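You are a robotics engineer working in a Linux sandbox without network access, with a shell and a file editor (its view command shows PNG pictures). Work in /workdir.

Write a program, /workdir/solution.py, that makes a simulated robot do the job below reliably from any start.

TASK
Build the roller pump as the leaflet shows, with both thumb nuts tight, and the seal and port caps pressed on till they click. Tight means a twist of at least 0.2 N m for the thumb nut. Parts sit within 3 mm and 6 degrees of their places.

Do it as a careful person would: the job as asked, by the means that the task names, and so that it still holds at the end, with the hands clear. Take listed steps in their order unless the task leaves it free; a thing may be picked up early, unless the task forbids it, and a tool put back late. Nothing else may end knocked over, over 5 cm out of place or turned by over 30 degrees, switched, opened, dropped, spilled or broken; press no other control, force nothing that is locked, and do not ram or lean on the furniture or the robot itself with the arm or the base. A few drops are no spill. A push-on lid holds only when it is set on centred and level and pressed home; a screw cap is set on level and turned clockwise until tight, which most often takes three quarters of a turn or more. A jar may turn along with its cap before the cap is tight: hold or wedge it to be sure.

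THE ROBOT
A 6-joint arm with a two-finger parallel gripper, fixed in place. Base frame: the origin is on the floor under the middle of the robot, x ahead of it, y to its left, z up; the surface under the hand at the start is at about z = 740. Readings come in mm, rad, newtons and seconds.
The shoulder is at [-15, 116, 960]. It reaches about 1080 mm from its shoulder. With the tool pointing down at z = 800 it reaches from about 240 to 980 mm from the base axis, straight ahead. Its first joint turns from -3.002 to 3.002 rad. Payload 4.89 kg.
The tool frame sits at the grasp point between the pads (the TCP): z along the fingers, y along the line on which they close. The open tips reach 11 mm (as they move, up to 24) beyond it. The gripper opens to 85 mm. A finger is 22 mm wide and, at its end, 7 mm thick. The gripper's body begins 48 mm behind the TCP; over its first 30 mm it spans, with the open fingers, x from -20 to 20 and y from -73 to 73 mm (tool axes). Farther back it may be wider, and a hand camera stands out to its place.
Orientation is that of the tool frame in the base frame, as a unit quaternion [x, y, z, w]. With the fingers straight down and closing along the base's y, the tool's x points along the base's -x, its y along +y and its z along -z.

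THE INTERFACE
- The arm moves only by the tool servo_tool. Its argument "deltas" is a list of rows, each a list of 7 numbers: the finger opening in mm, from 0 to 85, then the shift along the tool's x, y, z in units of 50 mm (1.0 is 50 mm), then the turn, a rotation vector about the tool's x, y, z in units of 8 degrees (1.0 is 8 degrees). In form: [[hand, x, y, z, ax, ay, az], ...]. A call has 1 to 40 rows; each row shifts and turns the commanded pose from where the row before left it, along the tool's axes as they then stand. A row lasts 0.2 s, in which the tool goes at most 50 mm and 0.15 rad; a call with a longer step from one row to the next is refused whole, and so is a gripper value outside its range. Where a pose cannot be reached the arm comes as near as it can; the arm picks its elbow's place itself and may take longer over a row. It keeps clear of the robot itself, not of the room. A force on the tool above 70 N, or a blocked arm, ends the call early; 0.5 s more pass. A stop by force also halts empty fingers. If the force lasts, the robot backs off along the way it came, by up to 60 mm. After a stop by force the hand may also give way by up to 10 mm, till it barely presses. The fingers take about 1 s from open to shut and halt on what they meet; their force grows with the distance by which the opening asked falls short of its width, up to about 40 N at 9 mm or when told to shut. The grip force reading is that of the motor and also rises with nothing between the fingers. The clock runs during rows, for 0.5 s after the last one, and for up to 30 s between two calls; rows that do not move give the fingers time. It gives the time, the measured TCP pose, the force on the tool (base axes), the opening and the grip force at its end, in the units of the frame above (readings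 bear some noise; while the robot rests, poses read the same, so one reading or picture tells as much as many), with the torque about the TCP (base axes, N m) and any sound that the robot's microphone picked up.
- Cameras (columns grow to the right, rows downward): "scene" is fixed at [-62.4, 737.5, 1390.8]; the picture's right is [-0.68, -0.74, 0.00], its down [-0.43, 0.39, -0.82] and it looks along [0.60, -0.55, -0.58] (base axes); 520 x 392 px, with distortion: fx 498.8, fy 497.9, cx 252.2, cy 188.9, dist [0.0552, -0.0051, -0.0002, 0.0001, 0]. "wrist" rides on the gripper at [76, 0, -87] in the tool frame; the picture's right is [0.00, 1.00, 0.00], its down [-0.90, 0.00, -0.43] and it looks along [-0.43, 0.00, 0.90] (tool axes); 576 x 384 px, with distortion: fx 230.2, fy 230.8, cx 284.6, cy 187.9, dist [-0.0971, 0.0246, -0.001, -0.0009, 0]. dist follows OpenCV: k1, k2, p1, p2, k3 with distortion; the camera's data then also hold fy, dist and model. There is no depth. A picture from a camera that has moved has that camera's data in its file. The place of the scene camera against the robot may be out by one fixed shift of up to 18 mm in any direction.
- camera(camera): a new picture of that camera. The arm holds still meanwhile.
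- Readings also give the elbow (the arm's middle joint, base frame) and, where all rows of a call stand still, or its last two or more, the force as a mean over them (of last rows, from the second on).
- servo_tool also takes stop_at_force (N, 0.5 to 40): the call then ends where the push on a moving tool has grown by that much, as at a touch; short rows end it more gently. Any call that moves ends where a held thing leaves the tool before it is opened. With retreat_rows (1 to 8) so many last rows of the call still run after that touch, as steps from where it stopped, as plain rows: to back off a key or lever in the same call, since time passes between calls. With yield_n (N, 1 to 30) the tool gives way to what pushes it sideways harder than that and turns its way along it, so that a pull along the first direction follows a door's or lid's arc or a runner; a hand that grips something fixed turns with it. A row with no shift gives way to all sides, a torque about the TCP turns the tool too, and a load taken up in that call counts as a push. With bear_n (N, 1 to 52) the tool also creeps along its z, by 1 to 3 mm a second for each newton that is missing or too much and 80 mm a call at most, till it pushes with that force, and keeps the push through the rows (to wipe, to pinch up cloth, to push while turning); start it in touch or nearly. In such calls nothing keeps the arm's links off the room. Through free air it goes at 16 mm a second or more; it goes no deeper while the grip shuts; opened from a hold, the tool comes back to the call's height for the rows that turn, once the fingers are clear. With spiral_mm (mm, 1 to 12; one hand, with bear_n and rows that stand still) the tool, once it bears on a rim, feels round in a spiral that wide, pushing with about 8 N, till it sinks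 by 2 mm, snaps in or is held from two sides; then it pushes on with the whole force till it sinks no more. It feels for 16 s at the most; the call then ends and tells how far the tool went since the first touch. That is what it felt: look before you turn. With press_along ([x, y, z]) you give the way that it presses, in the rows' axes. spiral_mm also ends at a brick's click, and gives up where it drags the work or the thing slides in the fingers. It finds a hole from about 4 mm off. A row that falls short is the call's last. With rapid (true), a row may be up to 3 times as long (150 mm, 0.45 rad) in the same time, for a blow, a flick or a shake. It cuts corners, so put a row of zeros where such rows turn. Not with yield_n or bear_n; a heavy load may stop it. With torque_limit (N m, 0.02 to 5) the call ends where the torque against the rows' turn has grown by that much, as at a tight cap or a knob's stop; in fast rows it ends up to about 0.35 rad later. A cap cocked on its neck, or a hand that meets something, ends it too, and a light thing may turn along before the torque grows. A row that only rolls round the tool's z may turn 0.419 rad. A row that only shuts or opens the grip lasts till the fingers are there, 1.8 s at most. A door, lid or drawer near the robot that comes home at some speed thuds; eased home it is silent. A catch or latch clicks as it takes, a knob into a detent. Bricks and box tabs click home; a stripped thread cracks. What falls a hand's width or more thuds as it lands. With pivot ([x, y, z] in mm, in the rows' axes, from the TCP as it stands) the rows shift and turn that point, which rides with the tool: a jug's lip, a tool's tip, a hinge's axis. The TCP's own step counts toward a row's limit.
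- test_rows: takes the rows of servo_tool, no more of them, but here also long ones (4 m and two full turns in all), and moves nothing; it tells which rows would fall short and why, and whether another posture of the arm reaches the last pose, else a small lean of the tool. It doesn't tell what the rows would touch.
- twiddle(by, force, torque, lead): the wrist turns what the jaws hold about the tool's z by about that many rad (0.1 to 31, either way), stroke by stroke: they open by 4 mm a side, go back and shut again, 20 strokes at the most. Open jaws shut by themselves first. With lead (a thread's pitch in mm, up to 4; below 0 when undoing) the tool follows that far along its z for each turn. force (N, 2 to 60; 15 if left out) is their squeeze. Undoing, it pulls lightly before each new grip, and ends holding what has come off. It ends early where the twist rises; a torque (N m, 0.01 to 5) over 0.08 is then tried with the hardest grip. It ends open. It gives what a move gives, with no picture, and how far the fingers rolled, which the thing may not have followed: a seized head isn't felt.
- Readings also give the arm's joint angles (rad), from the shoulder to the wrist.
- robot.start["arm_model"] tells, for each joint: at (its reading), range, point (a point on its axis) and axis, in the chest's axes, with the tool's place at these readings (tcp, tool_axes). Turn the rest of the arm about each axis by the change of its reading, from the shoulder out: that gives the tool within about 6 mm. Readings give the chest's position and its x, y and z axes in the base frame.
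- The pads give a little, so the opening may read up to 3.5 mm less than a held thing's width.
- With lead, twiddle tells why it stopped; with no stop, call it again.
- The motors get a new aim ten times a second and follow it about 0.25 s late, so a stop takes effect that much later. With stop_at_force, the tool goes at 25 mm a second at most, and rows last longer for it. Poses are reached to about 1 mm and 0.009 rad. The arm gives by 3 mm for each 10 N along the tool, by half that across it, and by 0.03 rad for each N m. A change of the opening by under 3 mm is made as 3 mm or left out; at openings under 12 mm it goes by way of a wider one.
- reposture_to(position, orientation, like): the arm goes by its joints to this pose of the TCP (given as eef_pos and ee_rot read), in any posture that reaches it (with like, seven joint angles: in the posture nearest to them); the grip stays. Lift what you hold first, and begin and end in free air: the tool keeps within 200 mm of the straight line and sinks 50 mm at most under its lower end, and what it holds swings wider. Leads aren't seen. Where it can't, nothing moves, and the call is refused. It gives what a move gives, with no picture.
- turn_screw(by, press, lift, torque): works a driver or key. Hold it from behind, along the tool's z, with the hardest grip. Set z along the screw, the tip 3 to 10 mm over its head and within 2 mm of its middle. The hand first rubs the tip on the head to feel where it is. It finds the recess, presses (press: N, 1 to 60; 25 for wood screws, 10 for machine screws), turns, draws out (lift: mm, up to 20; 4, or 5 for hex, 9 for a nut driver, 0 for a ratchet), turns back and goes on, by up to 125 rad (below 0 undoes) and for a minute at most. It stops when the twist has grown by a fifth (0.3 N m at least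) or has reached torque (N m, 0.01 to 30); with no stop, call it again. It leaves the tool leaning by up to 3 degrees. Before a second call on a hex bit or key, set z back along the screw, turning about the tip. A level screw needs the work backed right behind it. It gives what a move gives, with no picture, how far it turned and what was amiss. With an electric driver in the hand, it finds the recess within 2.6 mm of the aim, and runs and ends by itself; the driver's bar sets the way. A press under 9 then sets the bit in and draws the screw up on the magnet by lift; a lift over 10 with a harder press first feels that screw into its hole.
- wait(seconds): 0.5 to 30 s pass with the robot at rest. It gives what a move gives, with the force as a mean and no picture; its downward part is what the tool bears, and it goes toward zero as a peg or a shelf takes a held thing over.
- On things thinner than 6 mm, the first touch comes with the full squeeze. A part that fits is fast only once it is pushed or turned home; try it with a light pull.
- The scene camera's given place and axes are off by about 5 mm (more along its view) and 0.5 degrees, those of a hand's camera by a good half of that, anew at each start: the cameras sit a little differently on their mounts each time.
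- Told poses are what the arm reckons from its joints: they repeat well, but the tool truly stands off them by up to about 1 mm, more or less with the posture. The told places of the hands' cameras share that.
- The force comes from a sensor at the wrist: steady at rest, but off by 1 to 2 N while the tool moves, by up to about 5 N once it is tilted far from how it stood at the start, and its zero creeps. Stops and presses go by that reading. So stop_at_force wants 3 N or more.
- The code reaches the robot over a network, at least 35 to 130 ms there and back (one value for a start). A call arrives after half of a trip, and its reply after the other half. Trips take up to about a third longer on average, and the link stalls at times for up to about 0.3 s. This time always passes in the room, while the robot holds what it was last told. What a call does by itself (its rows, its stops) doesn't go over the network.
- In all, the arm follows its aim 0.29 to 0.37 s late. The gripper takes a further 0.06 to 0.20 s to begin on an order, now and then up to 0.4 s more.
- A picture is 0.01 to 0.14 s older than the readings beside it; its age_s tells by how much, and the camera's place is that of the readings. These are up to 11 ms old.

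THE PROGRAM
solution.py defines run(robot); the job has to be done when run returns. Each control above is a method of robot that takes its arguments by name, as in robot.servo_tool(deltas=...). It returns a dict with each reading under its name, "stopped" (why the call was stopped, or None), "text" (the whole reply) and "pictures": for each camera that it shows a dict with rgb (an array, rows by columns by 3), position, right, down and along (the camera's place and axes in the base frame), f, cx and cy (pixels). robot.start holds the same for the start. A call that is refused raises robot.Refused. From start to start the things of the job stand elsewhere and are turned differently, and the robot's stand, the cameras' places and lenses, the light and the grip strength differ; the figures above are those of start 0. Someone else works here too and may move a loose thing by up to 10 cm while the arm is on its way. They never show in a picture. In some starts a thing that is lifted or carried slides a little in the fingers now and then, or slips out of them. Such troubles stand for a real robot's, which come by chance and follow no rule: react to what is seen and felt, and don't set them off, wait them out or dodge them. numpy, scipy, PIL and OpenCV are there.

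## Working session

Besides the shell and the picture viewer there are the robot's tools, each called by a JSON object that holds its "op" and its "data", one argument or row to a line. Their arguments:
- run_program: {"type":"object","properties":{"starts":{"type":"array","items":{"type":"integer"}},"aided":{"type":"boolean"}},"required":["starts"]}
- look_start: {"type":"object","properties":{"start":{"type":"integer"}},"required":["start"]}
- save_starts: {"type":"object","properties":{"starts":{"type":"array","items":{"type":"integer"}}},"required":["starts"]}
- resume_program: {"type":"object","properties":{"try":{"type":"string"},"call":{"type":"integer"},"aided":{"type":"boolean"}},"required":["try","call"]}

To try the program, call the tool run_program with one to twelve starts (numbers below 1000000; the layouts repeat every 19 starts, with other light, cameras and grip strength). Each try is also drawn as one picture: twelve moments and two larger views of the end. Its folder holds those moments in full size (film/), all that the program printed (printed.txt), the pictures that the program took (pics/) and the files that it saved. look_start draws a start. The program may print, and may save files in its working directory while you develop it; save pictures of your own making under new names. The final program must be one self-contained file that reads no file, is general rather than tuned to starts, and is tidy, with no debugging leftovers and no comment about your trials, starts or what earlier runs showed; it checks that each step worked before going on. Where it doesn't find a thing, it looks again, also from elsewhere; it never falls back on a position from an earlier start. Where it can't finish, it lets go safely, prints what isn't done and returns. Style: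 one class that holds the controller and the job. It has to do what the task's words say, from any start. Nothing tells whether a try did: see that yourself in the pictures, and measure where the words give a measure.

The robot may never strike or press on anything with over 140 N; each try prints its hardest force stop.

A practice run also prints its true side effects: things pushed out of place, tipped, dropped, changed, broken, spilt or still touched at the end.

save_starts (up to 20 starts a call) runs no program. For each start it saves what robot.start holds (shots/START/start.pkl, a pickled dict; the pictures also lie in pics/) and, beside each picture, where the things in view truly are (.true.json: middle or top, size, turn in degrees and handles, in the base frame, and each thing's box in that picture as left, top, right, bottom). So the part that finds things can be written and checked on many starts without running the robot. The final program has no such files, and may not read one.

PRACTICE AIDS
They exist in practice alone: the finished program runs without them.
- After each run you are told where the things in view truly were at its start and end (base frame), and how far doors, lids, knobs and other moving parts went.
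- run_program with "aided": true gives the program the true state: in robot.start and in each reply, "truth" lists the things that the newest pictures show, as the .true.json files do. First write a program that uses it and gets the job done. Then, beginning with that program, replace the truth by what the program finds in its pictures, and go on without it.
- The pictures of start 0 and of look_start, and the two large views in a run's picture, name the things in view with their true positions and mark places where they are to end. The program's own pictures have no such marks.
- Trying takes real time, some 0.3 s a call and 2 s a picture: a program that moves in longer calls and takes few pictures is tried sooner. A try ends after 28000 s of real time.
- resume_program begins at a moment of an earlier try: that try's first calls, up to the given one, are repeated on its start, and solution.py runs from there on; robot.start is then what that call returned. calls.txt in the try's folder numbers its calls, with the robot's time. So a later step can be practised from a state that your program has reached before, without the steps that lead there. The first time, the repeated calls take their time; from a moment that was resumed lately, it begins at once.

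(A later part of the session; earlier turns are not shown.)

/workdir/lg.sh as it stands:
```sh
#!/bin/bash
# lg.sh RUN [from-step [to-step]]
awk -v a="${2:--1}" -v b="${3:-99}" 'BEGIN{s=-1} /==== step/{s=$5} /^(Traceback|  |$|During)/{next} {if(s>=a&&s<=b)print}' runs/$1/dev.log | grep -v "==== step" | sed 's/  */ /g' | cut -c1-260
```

{"op": "run_program", "data": {
  "starts": [38,39,40,42,43,44,45,46,47,49],
  "aided": true
}}

```text
start 38: the program ran to its end; ended at 1934 s after 921 calls; force stops 1, the hardest at 80 N; side effects: none; picture: runs/024_start38/film.png
truly, at the start (base frame, mm): bronze bushing middle [574.0, 346.0, 747.0], turned -155.0 degrees; pump dowel middle [549.0, 618.0, 773.0], turned -94.0 degrees; pump dowel middle [538.0, 442.0, 773.0], turned -94.0 degrees; pump rotor middle [494.0, 323.0, 782.0], turned 94.0 degrees; pump roller middle [440.0, 491.0, 752.0], turned -131.0 degrees; pump roller middle [419.0, 260.0, 752.0], turned -16.0 degrees; pump roller middle [700.0, 292.0, 760.0], turned 7.0 degrees; pump roller middle [622.0, 442.0, 752.0], turned 127.0 degrees; pump roller middle [537.0, 249.0, 752.0], turned 115.0 degrees; brass wear plate middle [507.0, 37.0, 756.0], turned -87.0 degrees; cam ring middle [617.0, 16.0, 752.0], turned -99.0 degrees; pump cover middle [726.0, 13.0, 748.0], turned 47.0 degrees; thick washer middle [512.0, -55.0, 756.0], turned -87.0 degrees; thick washer middle [515.0, -105.0, 756.0], turned -87.0 degrees; thumb nut middle [431.0, -62.0, 747.0], turned 146.0 degrees; port cap middle [752.0, 188.0, 749.0], turned 123.0 degrees
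truly, at the end (base frame, mm): pump dowel middle [641.0, 283.0, 789.0], turned 151.0 degrees; pump dowel middle [641.0, 217.0, 789.0], turned -175.0 degrees; pump rotor middle [660.0, 250.0, 808.0], turned 55.0 degrees; pump roller middle [440.0, 491.0, 752.0], turned -131.0 degrees; pump roller middle [419.0, 260.0, 752.0], turned -16.0 degrees; pump roller middle [700.0, 292.0, 760.0], turned 7.0 degrees; pump roller middle [622.0, 442.0, 752.0], turned 127.0 degrees; pump roller middle [537.0, 249.0, 752.0], turned 115.0 degrees; brass wear plate middle [660.0, 250.0, 780.0], turned -90.0 degrees; cam ring middle [660.0, 251.0, 794.0], turned -90.0 degrees; pump cover middle [726.0, 13.0, 748.0], turned 47.0 degrees; thick washer middle [511.0, -55.0, 756.0], turned -87.0 degrees; thick washer middle [513.0, -105.0, 756.0], turned -87.0 degrees; thumb nut middle [431.0, -62.0, 747.0], turned 146.0 degrees; port cap middle [752.0, 188.0, 749.0], turned 123.0 degrees; thumb nut middle [612.0, -103.0, 747.0], turned 100.0 degrees
the dowel slipped; trying again
the dowel isn't where it was; trying again
the dowel isn't where it was; trying again
the arm didn't get there: stopped in row 5: the force on the tool passed its limit at 80 N (the readings are from after the stop); the commanded pose is now the measured one; trying again
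the dowel slipped; trying again
the dowel slipped; trying again
the dowel slipped; trying again
the bushing slipped; trying again
the wear plate slipped; trying again
the wear plate slipped; trying again
the cam ring slipped; trying again
the rotor slipped; trying again
Stopped: the rotor is nowhere to be seen. Not put in: rotor, roller, roller, roller, roller, roller, cover, washer, washer, thumb nut, thumb nut, seal, port cap, port cap.

start 39: the program ran to its end; ended at 2774 s after 1161 calls; force stops 1, the hardest at 70 N; side effects: none; picture: runs/024_start39/film.png
truly, at the start (base frame, mm): bronze bushing middle [596.0, 280.0, 747.0], turned 131.0 degrees; pump dowel middle [691.0, 515.0, 773.0], turned -94.0 degrees; pump dowel middle [678.0, 339.0, 773.0], turned -94.0 degrees; pump rotor middle [728.0, 219.0, 759.0], turned 78.0 degrees; pump roller middle [496.0, 478.0, 752.0], turned -127.0 degrees; pump roller middle [475.0, 180.0, 752.0], turned -62.0 degrees; pump roller middle [437.0, 262.0, 752.0], turned 115.0 degrees; pump roller middle [603.0, 605.0, 752.0], turned 66.0 degrees; pump roller middle [747.0, 173.0, 752.0], turned -111.0 degrees; brass wear plate middle [490.0, -96.0, 756.0], turned -99.0 degrees; cam ring middle [477.0, 59.0, 752.0], turned -147.0 degrees; pump cover middle [736.0, -167.0, 748.0], turned 72.0 degrees; thick washer middle [475.0, -187.0, 756.0], turned -99.0 degrees; thick washer middle [467.0, -236.0, 756.0], turned -99.0 degrees; thumb nut middle [513.0, -370.0, 747.0], turned 176.0 degrees; port cap middle [524.0, 167.0, 749.0], turned -85.0 degrees
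truly, at the end (base frame, mm): pump dowel middle [641.0, 117.0, 789.0], turned -145.0 degrees; pump dowel middle [641.0, 183.0, 789.0], turned -75.0 degrees; pump rotor middle [660.0, 150.0, 808.0], turned -88.0 degrees; brass wear plate middle [660.0, 150.0, 780.0], turned -90.0 degrees; cam ring middle [660.0, 150.0, 794.0], turned -90.0 degrees; pump cover middle [660.0, 150.0, 814.0], turned -90.0 degrees; thick washer middle [601.0, 140.0, 742.0], turned -97.0 degrees; thumb nut middle [660.0, 106.0, 829.0], turned -124.0 degrees; port cap middle [660.0, 66.0, 795.0], turned -155.0 degrees; thumb nut middle [660.0, 194.0, 829.0], turned -61.0 degrees; port cap middle [660.0, 234.0, 795.0], turned -30.0 degrees; shaft seal middle [660.0, 150.0, 825.0], turned -21.0 degrees; parts board middle [686.0, 427.0, 750.0], turned -94.0 degrees; leaflet middle [933.0, 257.0, 873.0], turned -98.0 degrees
the bushing slipped; trying again
the cam ring slipped; trying again
the rotor slipped; trying again
the roller slipped; trying again
the roller slipped; trying again
the roller slipped; trying again
the cover slipped; trying again
the washer slipped; trying again
the fingers missed the washer; trying again
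the fingers missed the washer; trying again
the fingers missed the washer; trying again
The pump is built.

start 40: the program ran to its end; ended at 576 s after 287 calls; force stops 0; side effects: none; picture: runs/024_start40/film.png
truly, at the start (base frame, mm): bronze bushing middle [633.0, 609.0, 747.0], turned 28.0 degrees; pump dowel middle [611.0, 546.0, 773.0], turned -94.0 degrees; pump dowel middle [598.0, 371.0, 773.0], turned -94.0 degrees; pump rotor middle [811.0, 269.0, 782.0], turned 145.0 degrees; pump roller middle [675.0, 622.0, 752.0], turned -91.0 degrees; pump roller middle [777.0, 134.0, 746.0], turned 80.0 degrees; pump roller middle [642.0, 193.0, 752.0], turned -101.0 degrees; pump roller middle [501.0, 151.0, 752.0], turned 57.0 degrees; pump roller middle [571.0, 319.0, 752.0], turned -156.0 degrees; brass wear plate middle [552.0, -10.0, 756.0], turned -93.0 degrees; cam ring middle [691.0, 0.0, 752.0], turned 162.0 degrees; pump cover middle [778.0, -245.0, 748.0], turned -9.0 degrees; thick washer middle [548.0, -102.0, 756.0], turned -93.0 degrees; thick washer middle [545.0, -152.0, 756.0], turned -93.0 degrees; thumb nut middle [642.0, 254.0, 747.0], turned -134.0 degrees; port cap middle [830.0, -58.0, 749.0], turned -27.0 degrees
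truly, at the end (base frame, mm): bronze bushing middle [633.0, 609.0, 747.0], turned 28.0 degrees; pump dowel middle [704.0, 188.0, 782.0], turned 18.0 degrees; pump dowel middle [641.0, 178.0, 744.0], turned -21.0 degrees; pump rotor middle [811.0, 269.0, 782.0], turned 145.0 degrees; pump roller middle [675.0, 622.0, 752.0], turned -91.0 degrees; pump roller middle [777.0, 134.0, 746.0], turned 80.0 degrees; pump roller middle [635.0, 196.0, 752.0], turned -99.0 degrees; pump roller middle [501.0, 151.0, 752.0], turned 57.0 degrees; pump roller middle [571.0, 319.0, 752.0], turned -156.0 degrees; brass wear plate middle [552.0, -10.0, 756.0], turned -93.0 degrees; cam ring middle [691.0, 0.0, 752.0], turned 162.0 degrees; pump cover middle [778.0, -245.0, 748.0], turned -9.0 degrees; thick washer middle [548.0, -102.0, 756.0], turned -93.0 degrees; thick washer middle [545.0, -152.0, 756.0], turned -93.0 degrees; thumb nut middle [642.0, 254.0, 747.0], turned -134.0 degrees; port cap middle [830.0, -58.0, 749.0], turned -27.0 degrees
the dowel slipped; trying again
the arm didn't get there: None; trying again
the arm didn't get there: None; trying again
the arm didn't get there: None; trying again
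the arm didn't get there: None; trying again
the arm didn't get there: None; trying again
the arm didn't get there: None; trying again
the dowel slipped; trying again
Stopped: too many attempts failed. Not put in: dowel, dowel, bushing, wear plate, cam ring, rotor, roller, roller, roller, roller, roller, cover, washer, washer, thumb nut, thumb nut, seal, port cap, port cap.

start 42: the program ran to its end; ended at 1405 s after 691 calls; force stops 0; side effects: none; picture: runs/024_start42/film.png
truly, at the start (base frame, mm): bronze bushing middle [487.0, 559.0, 747.0], turned -176.0 degrees; pump dowel middle [629.0, 515.0, 773.0], turned -96.0 degrees; pump dowel middle [610.0, 340.0, 773.0], turned -96.0 degrees; pump rotor middle [779.0, 209.0, 782.0], turned -96.0 degrees; pump roller middle [505.0, 317.0, 752.0], turned -85.0 degrees; pump roller middle [742.0, 370.0, 752.0], turned 123.0 degrees; pump roller middle [615.0, 242.0, 760.0], turned -72.0 degrees; pump roller middle [482.0, 503.0, 752.0], turned 125.0 degrees; pump roller middle [605.0, 166.0, 752.0], turned -109.0 degrees; brass wear plate middle [527.0, -59.0, 756.0], turned -96.0 degrees; cam ring middle [497.0, 225.0, 752.0], turned 25.0 degrees; pump cover middle [506.0, 92.0, 748.0], turned -148.0 degrees; thick washer middle [518.0, -151.0, 756.0], turned -96.0 degrees; thick washer middle [513.0, -201.0, 756.0], turned -96.0 degrees; thumb nut middle [566.0, -278.0, 747.0], turned -178.0 degrees; port cap middle [716.0, -190.0, 749.0], turned -34.0 degrees
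truly, at the end (base frame, mm): pump rotor middle [646.0, 140.0, 825.0], turned -84.0 degrees; pump roller middle [505.0, 317.0, 752.0], turned -85.0 degrees; pump roller middle [742.0, 370.0, 752.0], turned 123.0 degrees; pump roller middle [615.0, 242.0, 760.0], turned -72.0 degrees; pump roller middle [482.0, 503.0, 752.0], turned 125.0 degrees; pump roller middle [605.0, 166.0, 752.0], turned -109.0 degrees; brass wear plate middle [660.0, 150.0, 780.0], turned -90.0 degrees; cam ring middle [660.0, 150.0, 794.0], turned -90.0 degrees; pump cover middle [506.0, 92.0, 748.0], turned -148.0 degrees; thick washer middle [518.0, -152.0, 756.0], turned -95.0 degrees; thick washer middle [513.0, -201.0, 756.0], turned -95.0 degrees; thumb nut middle [566.0, -278.0, 747.0], turned -178.0 degrees; port cap middle [716.0, -190.0, 749.0], turned -34.0 degrees; thumb nut middle [636.0, -75.0, 747.0], turned 22.0 degrees; port cap middle [796.0, -259.0, 749.0], turned 28.0 degrees; shaft seal middle [789.0, 87.0, 746.0], turned 138.0 degrees
the dowel slipped; trying again
the dowel slipped; trying again
the bushing slipped; trying again
the wear plate slipped; trying again
the rotor slipped; trying again
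Stopped: the rotor is nowhere to be seen. Not put in: rotor, roller, roller, roller, roller, roller, cover, washer, washer, thumb nut, thumb nut, seal, port cap, port cap.

start 43: the program ran to its end; ended at 2997 s after 1380 calls; force stops 0; side effects: none; picture: runs/024_start43/film.png
truly, at the start (base frame, mm): bronze bushing middle [483.0, 423.0, 747.0], turned -139.0 degrees; pump dowel middle [669.0, 582.0, 773.0], turned -95.0 degrees; pump dowel middle [653.0, 407.0, 773.0], turned -95.0 degrees; pump rotor middle [506.0, 496.0, 782.0], turned 83.0 degrees; pump roller middle [652.0, 237.0, 752.0], turned 56.0 degrees; pump roller middle [728.0, 314.0, 760.0], turned 142.0 degrees; pump roller middle [834.0, 276.0, 752.0], turned 154.0 degrees; pump roller middle [625.0, 177.0, 752.0], turned -77.0 degrees; pump roller middle [789.0, 165.0, 752.0], turned 173.0 degrees; brass wear plate middle [531.0, -18.0, 756.0], turned -94.0 degrees; cam ring middle [642.0, 8.0, 752.0], turned 101.0 degrees; pump cover middle [784.0, -92.0, 748.0], turned -49.0 degrees; thick washer middle [525.0, -110.0, 756.0], turned -94.0 degrees; thick washer middle [521.0, -160.0, 756.0], turned -94.0 degrees; thumb nut middle [592.0, 122.0, 747.0], turned -92.0 degrees; port cap middle [577.0, 239.0, 749.0], turned 69.0 degrees
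truly, at the end (base frame, mm): bronze bushing middle [483.0, 423.0, 747.0], turned -139.0 degrees; pump dowel middle [691.0, 167.0, 789.0], turned 136.0 degrees; pump dowel middle [655.0, 241.0, 744.0], turned 1.0 degrees; pump rotor middle [506.0, 496.0, 782.0], turned 83.0 degrees; pump roller middle [645.0, 240.0, 752.0], turned 56.0 degrees; pump roller middle [728.0, 314.0, 760.0], turned 142.0 degrees; pump roller middle [834.0, 276.0, 752.0], turned 154.0 degrees; pump roller middle [625.0, 177.0, 752.0], turned -77.0 degrees; pump roller middle [789.0, 165.0, 752.0], turned 173.0 degrees; brass wear plate middle [531.0, -18.0, 756.0], turned -94.0 degrees; cam ring middle [642.0, 8.0, 752.0], turned 101.0 degrees; pump cover middle [784.0, -92.0, 748.0], turned -49.0 degrees; thick washer middle [525.0, -110.0, 756.0], turned -94.0 degrees; thick washer middle [521.0, -160.0, 756.0], turned -94.0 degrees; thumb nut middle [592.0, 122.0, 747.0], turned -92.0 degrees; port cap middle [577.0, 239.0, 749.0], turned 69.0 degrees
the dowel slipped; trying again
the dowel slipped; trying again
the dowel slipped; trying again
no room to take the dowel; trying again
no room to take the dowel; trying again
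no room to take the dowel; trying again
no room to take the dowel; trying again
no room to take the dowel; trying again
no room to take the dowel; trying again
Stopped: too many attempts failed. Not put in: dowel, bushing, wear plate, cam ring, rotor, roller, roller, roller, roller, roller, cover, washer, washer, thumb nut, thumb nut, seal, port cap, port cap.

start 44: the program ran to its end; ended at 353 s after 170 calls; force stops 0; side effects: none; picture: runs/024_start44/film.png
truly, at the start (base frame, mm): bronze bushing middle [488.0, 185.0, 759.0], turned -171.0 degrees; pump dowel middle [670.0, 563.0, 773.0], turned -71.0 degrees; pump dowel middle [727.0, 397.0, 773.0], turned -71.0 degrees; pump rotor middle [468.0, 392.0, 782.0], turned -44.0 degrees; pump roller middle [544.0, 300.0, 752.0], turned -92.0 degrees; pump roller middle [669.0, 317.0, 760.0], turned 103.0 degrees; pump roller middle [512.0, 633.0, 752.0], turned 107.0 degrees; pump roller middle [627.0, 647.0, 752.0], turned -76.0 degrees; pump roller middle [493.0, 86.0, 752.0], turned 15.0 degrees; brass wear plate middle [484.0, -39.0, 756.0], turned -88.0 degrees; cam ring middle [622.0, -2.0, 752.0], turned -115.0 degrees; pump cover middle [525.0, 189.0, 748.0], turned 37.0 degrees; thick washer middle [487.0, -131.0, 756.0], turned -88.0 degrees; thick washer middle [489.0, -181.0, 756.0], turned -88.0 degrees; thumb nut middle [429.0, 173.0, 747.0], turned 108.0 degrees; port cap middle [642.0, -164.0, 749.0], turned 33.0 degrees
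truly, at the end (base frame, mm): bronze bushing middle [488.0, 185.0, 759.0], turned -171.0 degrees; pump dowel middle [546.0, 296.0, 744.0], turned 145.0 degrees; pump dowel middle [642.0, 167.0, 789.0], turned -131.0 degrees; pump rotor middle [468.0, 392.0, 782.0], turned -44.0 degrees; pump roller middle [540.0, 304.0, 752.0], turned -87.0 degrees; pump roller middle [669.0, 317.0, 760.0], turned 103.0 degrees; pump roller middle [512.0, 633.0, 752.0], turned 107.0 degrees; pump roller middle [627.0, 647.0, 752.0], turned -76.0 degrees; pump roller middle [493.0, 86.0, 752.0], turned 15.0 degrees; brass wear plate middle [484.0, -39.0, 756.0], turned -88.0 degrees; cam ring middle [622.0, -2.0, 752.0], turned -115.0 degrees; pump cover middle [525.0, 189.0, 748.0], turned 37.0 degrees; thick washer middle [487.0, -131.0, 756.0], turned -88.0 degrees; thick washer middle [489.0, -181.0, 756.0], turned -88.0 degrees; thumb nut middle [429.0, 173.0, 747.0], turned 108.0 degrees; port cap middle [642.0, -164.0, 749.0], turned 33.0 degrees
the dowel slipped; trying again
no free way there; trying again
no free way there; trying again
no free way there; trying again
no free way there; trying again
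no free way there; trying again
no free way there; trying again
no free way there; trying again
Stopped: too many attempts failed. Not put in: dowel, bushing, wear plate, cam ring, rotor, roller, roller, roller, roller, roller, cover, washer, washer, thumb nut, thumb nut, seal, port cap, port cap.

start 45: the program ran to its end; ended at 1725 s after 806 calls; force stops 0; side effects: none; picture: runs/024_start45/film.png
truly, at the start (base frame, mm): bronze bushing middle [779.0, 352.0, 747.0], turned -3.0 degrees; pump dowel middle [554.0, 464.0, 773.0], turned -72.0 degrees; pump dowel middle [609.0, 297.0, 773.0], turned -72.0 degrees; pump rotor middle [867.0, 435.0, 782.0], turned -83.0 degrees; pump roller middle [610.0, 190.0, 752.0], turned -92.0 degrees; pump roller middle [497.0, 227.0, 752.0], turned 49.0 degrees; pump roller middle [803.0, 390.0, 752.0], turned 134.0 degrees; pump roller middle [489.0, 125.0, 752.0], turned -150.0 degrees; pump roller middle [644.0, 136.0, 752.0], turned 52.0 degrees; brass wear plate middle [520.0, -27.0, 756.0], turned -85.0 degrees; cam ring middle [695.0, -117.0, 752.0], turned 114.0 degrees; pump cover middle [569.0, -339.0, 748.0], turned -99.0 degrees; thick washer middle [528.0, -119.0, 756.0], turned -85.0 degrees; thick washer middle [533.0, -169.0, 756.0], turned -85.0 degrees; thumb nut middle [518.0, -228.0, 747.0], turned -174.0 degrees; port cap middle [616.0, 37.0, 749.0], turned 9.0 degrees
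truly, at the end (base frame, mm): bronze bushing middle [723.0, 188.0, 785.0], turned 38.0 degrees; pump dowel middle [691.0, 117.0, 789.0], turned -131.0 degrees; pump dowel middle [691.0, 183.0, 789.0], turned -127.0 degrees; pump rotor middle [867.0, 435.0, 782.0], turned -83.0 degrees; pump roller middle [610.0, 190.0, 752.0], turned -92.0 degrees; pump roller middle [497.0, 227.0, 752.0], turned 49.0 degrees; pump roller middle [803.0, 390.0, 752.0], turned 134.0 degrees; pump roller middle [489.0, 125.0, 752.0], turned -150.0 degrees; pump roller middle [644.0, 136.0, 752.0], turned 52.0 degrees; brass wear plate middle [520.0, -27.0, 756.0], turned -85.0 degrees; cam ring middle [695.0, -117.0, 752.0], turned 114.0 degrees; pump cover middle [569.0, -339.0, 748.0], turned -99.0 degrees; thick washer middle [528.0, -119.0, 756.0], turned -85.0 degrees; thick washer middle [533.0, -169.0, 756.0], turned -85.0 degrees; thumb nut middle [518.0, -228.0, 747.0], turned -174.0 degrees; port cap middle [616.0, 37.0, 749.0], turned 9.0 degrees
the dowel slipped; trying again
the dowel isn't where it was; trying again
the bushing slipped; trying again
the bushing isn't where it was; trying again
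the bushing isn't where it was; trying again
the bushing isn't where it was; trying again
the bushing isn't where it was; trying again
the bushing isn't where it was; trying again
the fingers missed the bushing; trying again
Stopped: the bushing is nowhere to be seen. Not put in: bushing, wear plate, cam ring, rotor, roller, roller, roller, roller, roller, cover, washer, washer, thumb nut, thumb nut, seal, port cap, port cap.

start 46: the program ran to its end; ended at 2981 s after 1149 calls; force stops 0; side effects: none; picture: runs/024_start46/film.png
truly, at the start (base frame, mm): bronze bushing middle [623.0, 249.0, 747.0], turned 30.0 degrees; pump dowel middle [650.0, 513.0, 773.0], turned -90.0 degrees; pump dowel middle [650.0, 337.0, 773.0], turned -90.0 degrees; pump rotor middle [793.0, 395.0, 782.0], turned 88.0 degrees; pump roller middle [660.0, 292.0, 752.0], turned 100.0 degrees; pump roller middle [638.0, 157.0, 752.0], turned -111.0 degrees; pump roller middle [625.0, 560.0, 752.0], turned -150.0 degrees; pump roller middle [772.0, 250.0, 752.0], turned 15.0 degrees; pump roller middle [561.0, 582.0, 752.0], turned -167.0 degrees; brass wear plate middle [538.0, -100.0, 756.0], turned -97.0 degrees; cam ring middle [641.0, -87.0, 752.0], turned -104.0 degrees; pump cover middle [660.0, -285.0, 748.0], turned 127.0 degrees; thick washer middle [526.0, -191.0, 756.0], turned -97.0 degrees; thick washer middle [520.0, -241.0, 756.0], turned -97.0 degrees; thumb nut middle [567.0, 168.0, 747.0], turned 106.0 degrees; port cap middle [585.0, 120.0, 749.0], turned 17.0 degrees
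truly, at the end (base frame, mm): pump dowel middle [691.0, 183.0, 789.0], turned -90.0 degrees; pump dowel middle [691.0, 117.0, 789.0], turned -149.0 degrees; pump rotor middle [710.0, 149.0, 808.0], turned 55.0 degrees; brass wear plate middle [710.0, 150.0, 780.0], turned -90.0 degrees; cam ring middle [710.0, 150.0, 794.0], turned -90.0 degrees; pump cover middle [710.0, 150.0, 814.0], turned -90.0 degrees; thick washer middle [710.0, 106.0, 820.0], turned -78.0 degrees; thumb nut middle [710.0, 106.0, 829.0], turned 102.0 degrees; port cap middle [642.0, 111.0, 750.0], turned 169.0 degrees; thumb nut middle [710.0, 194.0, 829.0], turned 131.0 degrees; port cap middle [710.0, 234.0, 795.0], turned 89.0 degrees; shaft seal middle [710.0, 150.0, 825.0], turned -164.0 degrees; leaflet middle [936.0, 226.0, 873.0], turned -93.0 degrees; parts board middle [652.0, 425.0, 750.0], turned -90.0 degrees
the bushing isn't where it was; trying again
the wear plate slipped; trying again
the cam ring slipped; trying again
the roller slipped; trying again
the roller won't go in; trying again
the roller won't go in; trying again
the roller won't go in; trying again
the roller slipped; trying again
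the cover slipped; trying again
the seal slipped; trying again
the port cap slipped; trying again
the fingers missed the port cap; trying again
The pump is built.

start 47: the program ran to its end; ended at 2828 s after 1084 calls; force stops 0; side effects: none; picture: runs/024_start47/film.png
truly, at the start (base frame, mm): bronze bushing middle [731.0, 403.0, 747.0], turned -29.0 degrees; pump dowel middle [591.0, 555.0, 773.0], turned -90.0 degrees; pump dowel middle [590.0, 379.0, 773.0], turned -90.0 degrees; pump rotor middle [804.0, 487.0, 782.0], turned -47.0 degrees; pump roller middle [491.0, 342.0, 752.0], turned -65.0 degrees; pump roller middle [555.0, 325.0, 752.0], turned -45.0 degrees; pump roller middle [749.0, 362.0, 752.0], turned 63.0 degrees; pump roller middle [610.0, 350.0, 752.0], turned 8.0 degrees; pump roller middle [480.0, 598.0, 752.0], turned -137.0 degrees; brass wear plate middle [500.0, -25.0, 756.0], turned -90.0 degrees; cam ring middle [555.0, 216.0, 752.0], turned -65.0 degrees; pump cover middle [535.0, -272.0, 748.0], turned -150.0 degrees; thick washer middle [500.0, -117.0, 756.0], turned -90.0 degrees; thick washer middle [500.0, -167.0, 756.0], turned -90.0 degrees; thumb nut middle [741.0, -110.0, 747.0], turned -180.0 degrees; port cap middle [661.0, 33.0, 749.0], turned 44.0 degrees
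truly, at the end (base frame, mm): pump dowel middle [641.0, 167.0, 789.0], turned -150.0 degrees; pump dowel middle [641.0, 233.0, 789.0], turned -5.0 degrees; pump rotor middle [660.0, 200.0, 808.0], turned -90.0 degrees; brass wear plate middle [660.0, 200.0, 780.0], turned -90.0 degrees; cam ring middle [661.0, 200.0, 794.0], turned -90.0 degrees; pump cover middle [660.0, 200.0, 814.0], turned -90.0 degrees; thick washer middle [660.0, 156.0, 820.0], turned -73.0 degrees; thick washer middle [661.0, 244.0, 820.0], turned -61.0 degrees; thumb nut middle [660.0, 244.0, 829.0], turned -157.0 degrees; port cap middle [660.0, 116.0, 795.0], turned -16.0 degrees; thumb nut middle [660.0, 156.0, 829.0], turned 154.0 degrees; port cap middle [660.0, 284.0, 795.0], turned -124.0 degrees; shaft seal middle [660.0, 200.0, 825.0], turned 46.0 degrees; parts board middle [592.0, 467.0, 750.0], turned -90.0 degrees; leaflet middle [897.0, 143.0, 873.0], turned -89.0 degrees
the dowel slipped; trying again
the fingers missed the dowel; trying again
the dowel slipped; trying again
the bushing slipped; trying again
the rotor slipped; trying again
the roller slipped; trying again
the roller isn't where it was; trying again
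the cover slipped; trying again
the fingers missed the thumb nut; trying again
The pump is built.

start 49: the program ran to its end; ended at 1547 s after 698 calls; force stops 0; side effects: rp rotor on the floor; picture: runs/024_start49/film.png
truly, at the start (base frame, mm): bronze bushing middle [551.0, 332.0, 747.0], turned 92.0 degrees; pump dowel middle [650.0, 513.0, 773.0], turned -90.0 degrees; pump dowel middle [650.0, 337.0, 773.0], turned -90.0 degrees; pump rotor middle [811.0, 471.0, 782.0], turned 85.0 degrees; pump roller middle [535.0, 294.0, 752.0], turned 157.0 degrees; pump roller middle [539.0, 544.0, 752.0], turned -177.0 degrees; pump roller middle [788.0, 338.0, 752.0], turned -166.0 degrees; pump roller middle [758.0, 347.0, 752.0], turned 113.0 degrees; pump roller middle [470.0, 322.0, 752.0], turned -178.0 degrees; brass wear plate middle [533.0, -48.0, 756.0], turned -85.0 degrees; cam ring middle [745.0, -98.0, 752.0], turned -103.0 degrees; pump cover middle [818.0, 242.0, 748.0], turned -73.0 degrees; thick washer middle [541.0, -140.0, 756.0], turned -85.0 degrees; thick washer middle [546.0, -189.0, 756.0], turned -85.0 degrees; thumb nut middle [614.0, 14.0, 747.0], turned 83.0 degrees; port cap middle [597.0, -275.0, 749.0], turned 148.0 degrees
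truly, at the end (base frame, mm): bronze bushing middle [710.0, 150.0, 771.0], turned 14.0 degrees; pump dowel middle [691.0, 183.0, 789.0], turned -110.0 degrees; pump dowel middle [691.0, 117.0, 789.0], turned -130.0 degrees; pump rotor middle [-37.0, 531.0, 18.0], turned 104.0 degrees; pump roller middle [535.0, 294.0, 752.0], turned 157.0 degrees; pump roller middle [539.0, 544.0, 752.0], turned -177.0 degrees; pump roller middle [788.0, 338.0, 752.0], turned -166.0 degrees; pump roller middle [758.0, 347.0, 752.0], turned 113.0 degrees; pump roller middle [470.0, 322.0, 752.0], turned -178.0 degrees; brass wear plate middle [710.0, 150.0, 780.0], turned -90.0 degrees; cam ring middle [710.0, 150.0, 794.0], turned -90.0 degrees; pump cover middle [818.0, 242.0, 748.0], turned -73.0 degrees; thick washer middle [541.0, -140.0, 756.0], turned -85.0 degrees; thick washer middle [546.0, -189.0, 756.0], turned -85.0 degrees; thumb nut middle [614.0, 8.0, 747.0], turned 87.0 degrees; port cap middle [597.0, -275.0, 749.0], turned 148.0 degrees
the dowel slipped; trying again
the bushing slipped; trying again
the bushing isn't where it was; trying again
the wear plate slipped; trying again
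the fingers missed the wear plate; trying again
the cam ring slipped; trying again
the rotor slipped; trying again
the rotor isn't where it was; trying again
the rotor isn't where it was; trying again
Stopped: the rotor is nowhere to be seen. Not put in: rotor, roller, roller, roller, roller, roller, cover, washer, washer, thumb nut, thumb nut, seal, port cap, port cap.
```

```bash
cd /workdir; ./lg.sh 024_start39 12 13 | cut -c1-230; echo ======; ./lg.sh 024_start46 17 18 | cut -c1-230
```

```text
[841 1814s] plan_grip washer [ 468. -236. 756.] 0.90 lean 0 roll -0.39 span 357 w 22 +16 tool in thing [-0. 0. 22.8]
[848 1828s] pick share 0.79 w 21.9 offset [-0.3 0. 23.1]
[850 1834s] check_held slid 0.0 truth d [ 0.1 -0.7 -0.2] tilt 0
[855 1842s] insert foot 79.3 (release 79) off [-0.1 0.1] F [-0.9, -1.2, 0.2]
[864 1856s] feel_top 82.1 for 83.3
[865 1857s] plan_grip washer [ 476. -187. 756.] 0.88 lean 0 roll -0.04 span 341 w 22 +16 tool in thing [ 0. 0. 22.8]
[876 1874s] pick share 0.78 w 21.9 offset [-0.3 -0. 23.4]
[876 1874s] FORCED DROP mid 19 of 27
[877 1882s] LOST washer at [-36. -5. 149.] in body; body [660. 150.]
[877 1882s] PRINT the washer slipped; trying again (last judged 0.78)
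[898 1930s] look_closer washer askew [604. 129. 746.] 0.76 tilt 26 (truth d [-0. -0. -0.] tilt 154)
[898 1930s] survey [655. 186.] 6 spots for washer, 6 loose, lacking []: washer askew [604. 129. 746.] 0.76
[898 1930s] plan_grip washer askew [604. 129. 746.] 0.76 lean 23 roll -0.06 span 346 w 22.0 +16.0 tool in thing [ 1.2 0.1 25.8]
[904 1952s] reply servo_tool [] ['stops so far: 1, the hardest at 70 N', 'stopped in row 1: the force on the tool passed its limit at 70 N (the readings are from after the stop); the commanded pose is now the measured one'] w 0.0 
[905 1953s] reply servo_tool [] ['stops so far: 1, the hardest at 70 N'] w 38.1 F [0.0, -2.0, 0.2]
[906 1955s] reply servo_tool [] ['stops so far: 1, the hardest at 70 N'] w 38.1 F [-0.2, -1.3, 0.0]
[907 1956s] reply servo_tool [] ['stops so far: 1, the hardest at 70 N'] w 38.1 F [0.1, -1.4, 0.3]
[907 1956s] PRINT the fingers missed the washer; trying again (last judged 0.82)
[908 1959s] reply servo_tool [] ['stops so far: 1, the hardest at 70 N'] w 38.1 F [0.1, -2.6, -0.9]
[909 1960s] reply servo_tool [] ['stops so far: 1, the hardest at 70 N'] w 38.1 F [0.1, -2.3, -0.5]
[910 1963s] reply servo_tool [] ['stops so far: 1, the hardest at 70 N'] w 0.0 F [-1.2, -1.5, -0.4]
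[912 1966s] reply servo_tool [] ['stops so far: 1, the hardest at 70 N'] w 0.0 F [-0.6, -1.2, -0.4]
[914 1968s] reply servo_tool [] ['stops so far: 1, the hardest at 70 N'] w 0.0 F [-0.7, -1.4, 0.0]
[916 1970s] reply servo_tool [] ['stops so far: 1, the hardest at 70 N'] w 0.0 F [-0.8, -1.0, 0.4]
[918 1972s] reply servo_tool [] ['stops so far: 1, the hardest at 70 N'] w 0.0 F [-1.1, -1.0, 0.2]
[920 1975s] reply servo_tool [] ['stops so far: 1, the hardest at 70 N'] w 0.0 F [-0.7, -2.0, 0.2]
[922 1995s] reply servo_tool [] ['stops so far: 1, the hardest at 70 N'] w 0.0 F [-1.0, -0.4, -0.6]
[924 1998s] reply servo_tool [] ['stops so far: 1, the hardest at 70 N'] w 0.0 F [1.2, -2.9, 0.9]
[925 1998s] look_closer washer [601. 140. 742.] 0.90 tilt 0
[925 1998s] survey [604. 129.] 6 spots for washer, 6 loose, lacking []: 
[925 1998s] plan_grip washer [601. 140. 742.] 0.90 lean 9 roll 0.01 span 398 w 22 +16 tool in thing [-11.1 -0. 26.3]
[926 2002s] reply servo_tool [] ['stops so far: 1, the hardest at 70 N'] w 0.0 F [1.1, -2.8, 0.7]
[927 2007s] reply servo_tool [] ['stops so far: 1, the hardest at 70 N'] w 38.1 F [-0.8, -1.8, 0.3]
[929 2008s] reply servo_tool [] ['stops so far: 1, the hardest at 70 N'] w 38.1 F [-0.9, -1.8, 0.6]
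[930 2009s] reply servo_tool [] ['stops so far: 1, the hardest at 70 N'] w 38.1 F [-0.6, -1.4, 0.3]
[931 2010s] reply servo_tool [] ['stops so far: 1, the hardest at 70 N'] w 38.1 F [-0.9, -1.3, -0.4]
[932 2012s] reply servo_tool ['stop_at_force'] ['stops so far: 1, the hardest at 70 N'] w 38.1 F [-0.9, -1.0, 0.3]
[933 2014s] reply servo_tool [] ['stops so far: 1, the hardest at 70 N'] w 0.0 F [-0.1, -1.5, 2.9]
[934 2016s] reply servo_tool [] ['stops so far: 1, the hardest at 70 N'] w 38.1 F [-0.7, -1.4, 0.0]
[935 2018s] reply servo_tool [] ['stops so far: 1, the hardest at 70 N'] w 38.1 F [0.0, -1.3, 0.2]
[935 2018s] PRINT the fingers missed the washer; trying again (last judged 0.87)
[936 2020s] reply servo_tool [] ['stops so far: 1, the hardest at 70 N'] w 38.1 F [0.0, -1.0, 0.0]
[937 2021s] reply servo_tool [] ['stops so far: 1, the hardest at 70 N'] w 38.1 F [-0.2, -1.0, -0.2]
[938 2025s] reply servo_tool [] ['stops so far: 1, the hardest at 70 N'] w 0.0 F [-0.4, -0.8, 0.1]
[940 2028s] reply servo_tool [] ['stops so far: 1, the hardest at 70 N'] w 0.0 F [-0.4, -1.5, 0.0]
[942 2029s] reply servo_tool [] ['stops so far: 1, the hardest at 70 N'] w 0.0 F [-0.5, -1.4, -0.5]
[944 2032s] reply servo_tool [] ['stops so far: 1, the hardest at 70 N'] w 0.0 F [-1.1, -1.1, 0.6]
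[946 2034s] reply servo_tool [] ['stops so far: 1, the hardest at 70 N'] w 0.0 F [-0.6, -1.7, 0.0]
[948 2036s] reply servo_tool [] ['stops so far: 1, the hardest at 70 N'] w 0.0 F [-1.2, -0.7, 0.1]
[950 2055s] reply servo_tool [] ['stops so far: 1, the hardest at 70 N'] w 0.0 F [-0.4, -1.0, 0.4]
[952 2058s] reply servo_tool [] ['stops so far: 1, the hardest at 70 N'] w 0.0 F [-0.7, -1.0, 0.1]
[954 2062s] reply servo_tool [] ['stops so far: 1, the hardest at 70 N'] w 0.0 F [-1.1, -1.4, -0.2]
[956 2065s] reply servo_tool [] ['stops so far: 1, the hardest at 70 N'] w 0.0 F [-0.9, -1.1, 0.9]
[957 2065s] look_closer washer askew [660. 106. 817.] 0.00 tilt 7 (truth d [-0. 0. 3.] tilt 0)
[958 2071s] reply servo_tool [] ['stops so far: 1, the hardest at 70 N'] w 0.0 F [-1.0, -0.8, -1.0]
[960 2075s] reply servo_tool [] ['stops so far: 1, the hardest at 70 N'] w 0.0 F [0.8, -2.8, 0.2]
[961 2075s] look_closer washer [601. 140. 742.] 0.85 tilt 0 (truth d [-0. -0. 0.] tilt 180)
[961 2075s] survey [601. 141.] 6 spots for washer, 6 loose, lacking []: 
[961 2075s] plan_grip washer [601. 140. 742.] 0.85 lean 9 roll 0.01 span 398 w 22 +16 tool in thing [-11.1 -0. 26.3]
[962 2079s] reply servo_tool [] ['stops so far: 1, the hardest at 70 N'] w 0.0 F [0.9, -3.0, 0.4]
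[963 2084s] reply servo_tool [] ['stops so far: 1, the hardest at 70 N'] w 38.1 F [-0.9, -1.2, 0.4]
[965 2085s] reply servo_tool [] ['stops so far: 1, the hardest at 70 N'] w 38.1 F [0.0, -1.5, 0.7]
[966 2086s] reply servo_tool [] ['stops so far: 1, the hardest at 70 N'] w 38.1 F [0.4, -1.3, 0.9]
[967 2087s] reply servo_tool [] ['stops so far: 1, the hardest at 70 N'] w 38.1 F [0.2, -1.1, 0.4]
[968 2089s] reply servo_tool ['stop_at_force'] ['stops so far: 1, the hardest at 70 N'] w 38.1 F [-1.0, -1.0, 0.1]
[969 2091s] reply servo_tool [] ['stops so far: 1, the hardest at 70 N'] w 0.0 F [-2.8, -1.4, 8.2]
[970 2093s] reply servo_tool [] ['stops so far: 1, the hardest at 70 N'] w 38.1 F [-0.8, -1.4, 0.0]
[971 2095s] reply servo_tool [] ['stops so far: 1, the hardest at 70 N'] w 38.1 F [0.2, -0.8, -0.1]
[971 2095s] PRINT the fingers missed the washer; trying again (last judged 0.87)
[972 2098s] reply servo_tool [] ['stops so far: 1, the hardest at 70 N'] w 38.1 F [-0.9, -1.1, -0.4]
[973 2098s] reply servo_tool [] ['stops so far: 1, the hardest at 70 N'] w 38.1 F [-0.8, -1.4, -0.3]
[974 2102s] reply servo_tool [] ['stops so far: 1, the hardest at 70 N'] w 0.0 F [-0.7, -0.7, -0.2]
[976 2105s] reply servo_tool [] ['stops so far: 1, the hardest at 70 N'] w 0.0 F [-0.5, -1.1, 0.3]
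[978 2107s] reply servo_tool [] ['stops so far: 1, the hardest at 70 N'] w 0.0 F [-1.2, -1.7, -0.2]
[980 2109s] reply servo_tool [] ['stops so far: 1, the hardest at 70 N'] w 0.0 F [-0.6, -1.0, 0.8]
[982 2111s] reply servo_tool [] ['stops so far: 1, the hardest at 70 N'] w 0.0 F [-0.9, -0.8, -0.4]
[984 2113s] reply servo_tool [] ['stops so far: 1, the hardest at 70 N'] w 0.0 F [-0.5, -1.1, 0.5]
[986 2135s] reply servo_tool [] ['stops so far: 1, the hardest at 70 N'] w 0.0 F [-0.3, -1.4, 0.0]
[988 2138s] reply servo_tool [] ['stops so far: 1, the hardest at 70 N'] w 0.0 F [-0.8, -1.3, -0.4]
[990 2141s] reply servo_tool [] ['stops so far: 1, the hardest at 70 N'] w 0.0 F [-0.5, -1.2, 0.0]
[992 2144s] reply servo_tool [] ['stops so far: 1, the hardest at 70 N'] w 0.0 F [-0.8, -0.8, -0.3]
[993 2144s] look_closer washer askew [660. 106. 819.] 0.87 tilt 5 (truth d [0. 0. 1.] tilt 0)
[993 2144s] survey [601. 140.] 6 spots for washer, 6 loose, lacking []: washer askew [660. 106. 819.] 0.87
[993 2144s] plan_grip washer askew [660. 106. 819.] 0.87 lean 0 roll 0.11 span 510 w 22.0 +10.0 tool in thing [ 2.2 -0.4 25.7]
[994 2153s] reply servo_tool [] ['stops so far: 1, the hardest at 70 N'] w 0.0 F [-1.2, -1.0, -0.3]
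[995 2158s] reply servo_tool [] ['stops so far: 1, the hardest at 70 N'] w 32.0 F [-1.4, -1.4, 0.2]
[997 2160s] reply servo_tool [] ['stops so far: 1, the hardest at 70 N'] w 32.0 F [-1.0, -0.8, -0.3]
[998 2162s] reply servo_tool ['stop_at_force'] ['stops so far: 1, the hardest at 70 N'] w 32.0 F [-0.8, -1.9, 0.3]
[999 2163s] reply servo_tool [] ['stops so far: 1, the hardest at 70 N'] w 21.9 F [-1.5, -1.4, -0.1]
[1000 2164s] reply servo_tool [] ['stops so far: 1, the hardest at 70 N'] w 21.9 F [-0.7, -1.2, -0.6]
[1000 2164s] pick share 0.85 w 21.9 offset [ 0. 0. 25.7]
[1001 2169s] reply servo_tool [] ['stops so far: 1, the hardest at 70 N'] w 21.9 F [-1.1, -1.7, 0.0]
[1002 2172s] reply servo_tool ['stop_at_force'] ['stops so far: 1, the hardest at 70 N'] w 21.9 F [-1.2, -1.5, 0.0]
[1003 2173s] reply servo_tool [] ['stops so far: 1, the hardest at 70 N'] w 30.8 F [-0.8, -1.7, -0.1]
[1004 2175s] reply servo_tool [] ['stops so far: 1, the hardest at 70 N'] w 30.8 F [-1.0, -0.7, -0.9]
[1005 2177s] reply servo_tool [] ['stops so far: 1, the hardest at 70 N'] w 30.8 F [-0.9, -1.2, -0.2]
[1006 2181s] reply servo_tool [] ['stops so far: 1, the hardest at 70 N'] w 0.0 F [-0.5, -1.5, -0.4]
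[1008 2185s] reply servo_tool [] ['stops so far: 1, the hardest at 70 N'] w 0.0 F [-0.9, -1.0, 0.1]
[1009 2185s] look_closer washer [560. 110. 742.] 0.82 tilt 0 (truth d [-0. -0. 0.] tilt 0)
[1009 2185s] set_down lost 0
[1009 2185s] plan_grip washer [560. 110. 742.] 0.82 lean 0 roll 0.21 span 397 w 22 +16 tool in thing [-0. -0. 24.6]
[1010 2187s] reply servo_tool [] ['stops so far: 1, the hardest at 70 N'] w 0.0 F [-0.5, -0.5, -0.1]
[1011 2191s] reply servo_tool [] ['stops so far: 1, the hardest at 70 N'] w 38.1 F [-0.6, -1.7, -0.2]
[1013 2192s] reply servo_tool [] ['stops so far: 1, the hardest at 70 N'] w 38.1 F [-0.8, -1.1, -0.4]
[1014 2193s] reply servo_tool [] ['stops so far: 1, the hardest at 70 N'] w 38.1 F [-0.8, -0.7, -0.6]
[1015 2194s] reply servo_tool [] ['stops so far: 1, the hardest at 70 N'] w 38.1 F [-0.8, -1.0, -0.8]
[1016 2195s] reply servo_tool [] ['stops so far: 1, the hardest at 70 N'] w 38.1 F [-0.9, -0.7, -0.4]
[1017 2196s] reply servo_tool [] ['stops so far: 1, the hardest at 70 N'] w 38.1 F [-0.7, -1.3, -0.5]
[1018 2198s] reply servo_tool ['stop_at_force'] ['stops so far: 1, the hardest at 70 N'] w 38.1 F [-0.5, -1.9, 0.2]
[1019 2199s] reply servo_tool [] ['stops so far: 1, the hardest at 70 N'] w 21.9 F [-1.1, -1.5, 0.3]
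[1020 2201s] reply servo_tool [] ['stops so far: 1, the hardest at 70 N'] w 21.9 F [-1.0, -1.1, -0.2]
[1020 2201s] pick share 0.80 w 21.9 offset [ 0.3 -0. 24.4]
[1021 2205s] reply servo_tool [] ['stops so far: 1, the hardest at 70 N'] w 21.9 F [-1.2, -1.7, -0.3]
[1022 2205s] check_held slid 0.0 truth d [ 0.1 -0.4 -0.4] tilt 0
[1023 2207s] reply servo_tool [] ['stops so far: 1, the hardest at 70 N'] w 21.9 F [-1.4, -1.3, 0.0]
[1024 2209s] reply servo_tool ['stop_at_force'] ['stops so far: 1, the hardest at 70 N'] w 21.9 F [-0.3, -1.4, 0.5]
[1024 2209s] insert foot 78.1 (release 79) off [0.6 0.7] F [-0.3, -1.4, 0.5]
[1025 2211s] reply servo_tool [] ['stops so far: 1, the hardest at 70 N'] w 28.7 F [-0.6, -1.6, 0.3]
[1026 2212s] reply servo_tool [] ['stops so far: 1, the hardest at 70 N'] w 28.7 F [-0.7, -0.9, 0.1]
[1027 2214s] reply servo_tool [] ['stops so far: 1, the hardest at 70 N'] w 28.7 F [-1.0, -1.0, -1.0]
[1028 2217s] reply servo_tool [] ['stops so far: 1, the hardest at 70 N'] w 11.6 F [-0.5, -1.2, -0.1]
[1029 2219s] reply servo_tool ['stop_at_force'] ['stops so far: 1, the hardest at 70 N'] w 11.6 F [-0.9, -1.7, 0.1]
[1029 2219s] feel_top 82.3 for 82.1
[1030 2221s] reply servo_tool [] ['stops so far: 1, the hardest at 70 N'] w 11.6 F [-0.7, -1.2, -0.9]
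======
[1007 2643s] plan_grip port cap [ 788. -123. 748.] 0.96 lean 0 roll -0.09 span 628 w 20 +16 tool in thing [ 0. -0. 32.4]
[1015 2658s] pick share 0.95 w 20.0 offset [ 0.4 0. 32.9]
[1017 2663s] check_held slid 0.0
[1019 2668s] insert foot 46.9 (release 46) off [0.4 0.5] F [1.0, -1.6, -0.5]
[1024 2680s] feel_top 64.8 for 64.9
[1028 2684s] reply servo_tool [] ['heard: snap'] w 0.0 F [-1.7, -0.8, 20.7]
[1029 2686s] push click True at 63.3 for 61.2 peak 21 side 2
[1030 2688s] plan_grip port cap [584. 121. 748.] 0.91 lean 0 roll -0.03 span 424 w 20 +16 tool in thing [ 0. 0. 32.4]
[1037 2702s] pick share 0.90 w 20.0 offset [ 0.2 0. 32.8]
[1037 2702s] FORCED DROP mid 9 of 22
[1038 2708s] reply servo_tool [] ['heard: thud'] w 0.0 F [-0.3, -1.5, -0.8]
[1038 2708s] LOST port cap at [-33. -57. 133.] in body; body [709. 150.]
[1038 2708s] PRINT the port cap slipped; trying again (last judged 0.90)
[1059 2772s] look_closer port cap askew [643. 109. 749.] 0.50 tilt 4 (truth d [1. 1. 1.] tilt 90)
[1067 2790s] look_closer port cap askew [710. 108. 829.] 0.35 tilt 28 (truth d [-66. 2. -79.] tilt 90)
[1075 2808s] look_closer port cap askew [710. 196. 828.] 0.37 tilt 33 (truth d [-66. -86. -78.] tilt 90)
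[1075 2808s] survey [652. 182.] 6 spots for port cap, 1 loose, lacking []: port cap askew [643. 109. 749.] 0.50
[1075 2808s] plan_grip port cap askew [643. 109. 749.] 0.50 lean 4 roll -0.76 span 469 w 20.0 +16.0 tool in thing [-2.9 -2.5 30.3]
[1083 2826s] PRINT the fingers missed the port cap; trying again (last judged 0.33)
[1105 2892s] look_closer port cap askew [709. 66. 793.] 0.80 tilt 1 (truth d [-67. 45. -43.] tilt 90)
[1105 2892s] survey [642. 109.] 6 spots for port cap, 1 loose, lacking []: port cap askew [709. 66. 793.] 0.80
[1105 2892s] plan_grip port cap askew [709. 66. 793.] 0.80 lean 0 roll 1.21 span 545 w 20.0 +16.0 tool in thing [-0.1 0.3 30.4]
[1112 2904s] reply servo_tool [] ['heard: pop'] w 20.0 F [1.1, -1.7, -2.2]
[1112 2904s] pick share 0.80 w 20.0 offset [ 0.1 -0. 30.6]
[1121 2926s] look_closer port cap [609. 70. 748.] 0.87 tilt 0 (truth d [33. 41. 2.] tilt 90)
[1121 2926s] set_down lost 0
[1121 2926s] plan_grip port cap [609. 70. 748.] 0.87 lean 0 roll 0.15 span 440 w 20 +16 tool in thing [-0.1 0. 32.4]
[1132 2944s] pick share 0.89 w 20.0 offset [-0.1 -0. 32.4]
[1134 2951s] check_held slid 0.0
[1136 2955s] insert foot 46.7 (release 46) off [ 0.4 -0.4] F [0.5, -1.5, -0.8]
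[1141 2967s] feel_top 64.8 for 64.7
[1145 2972s] reply servo_tool [] ['heard: snap'] w 0.0 F [-1.6, -3.0, 20.3]
[1146 2974s] push click True at 63.2 for 61.2 peak 20 side 3
[1147 2975s] PRINT The pump is built. (last judged 0.89)
[1149 2981s] END
```

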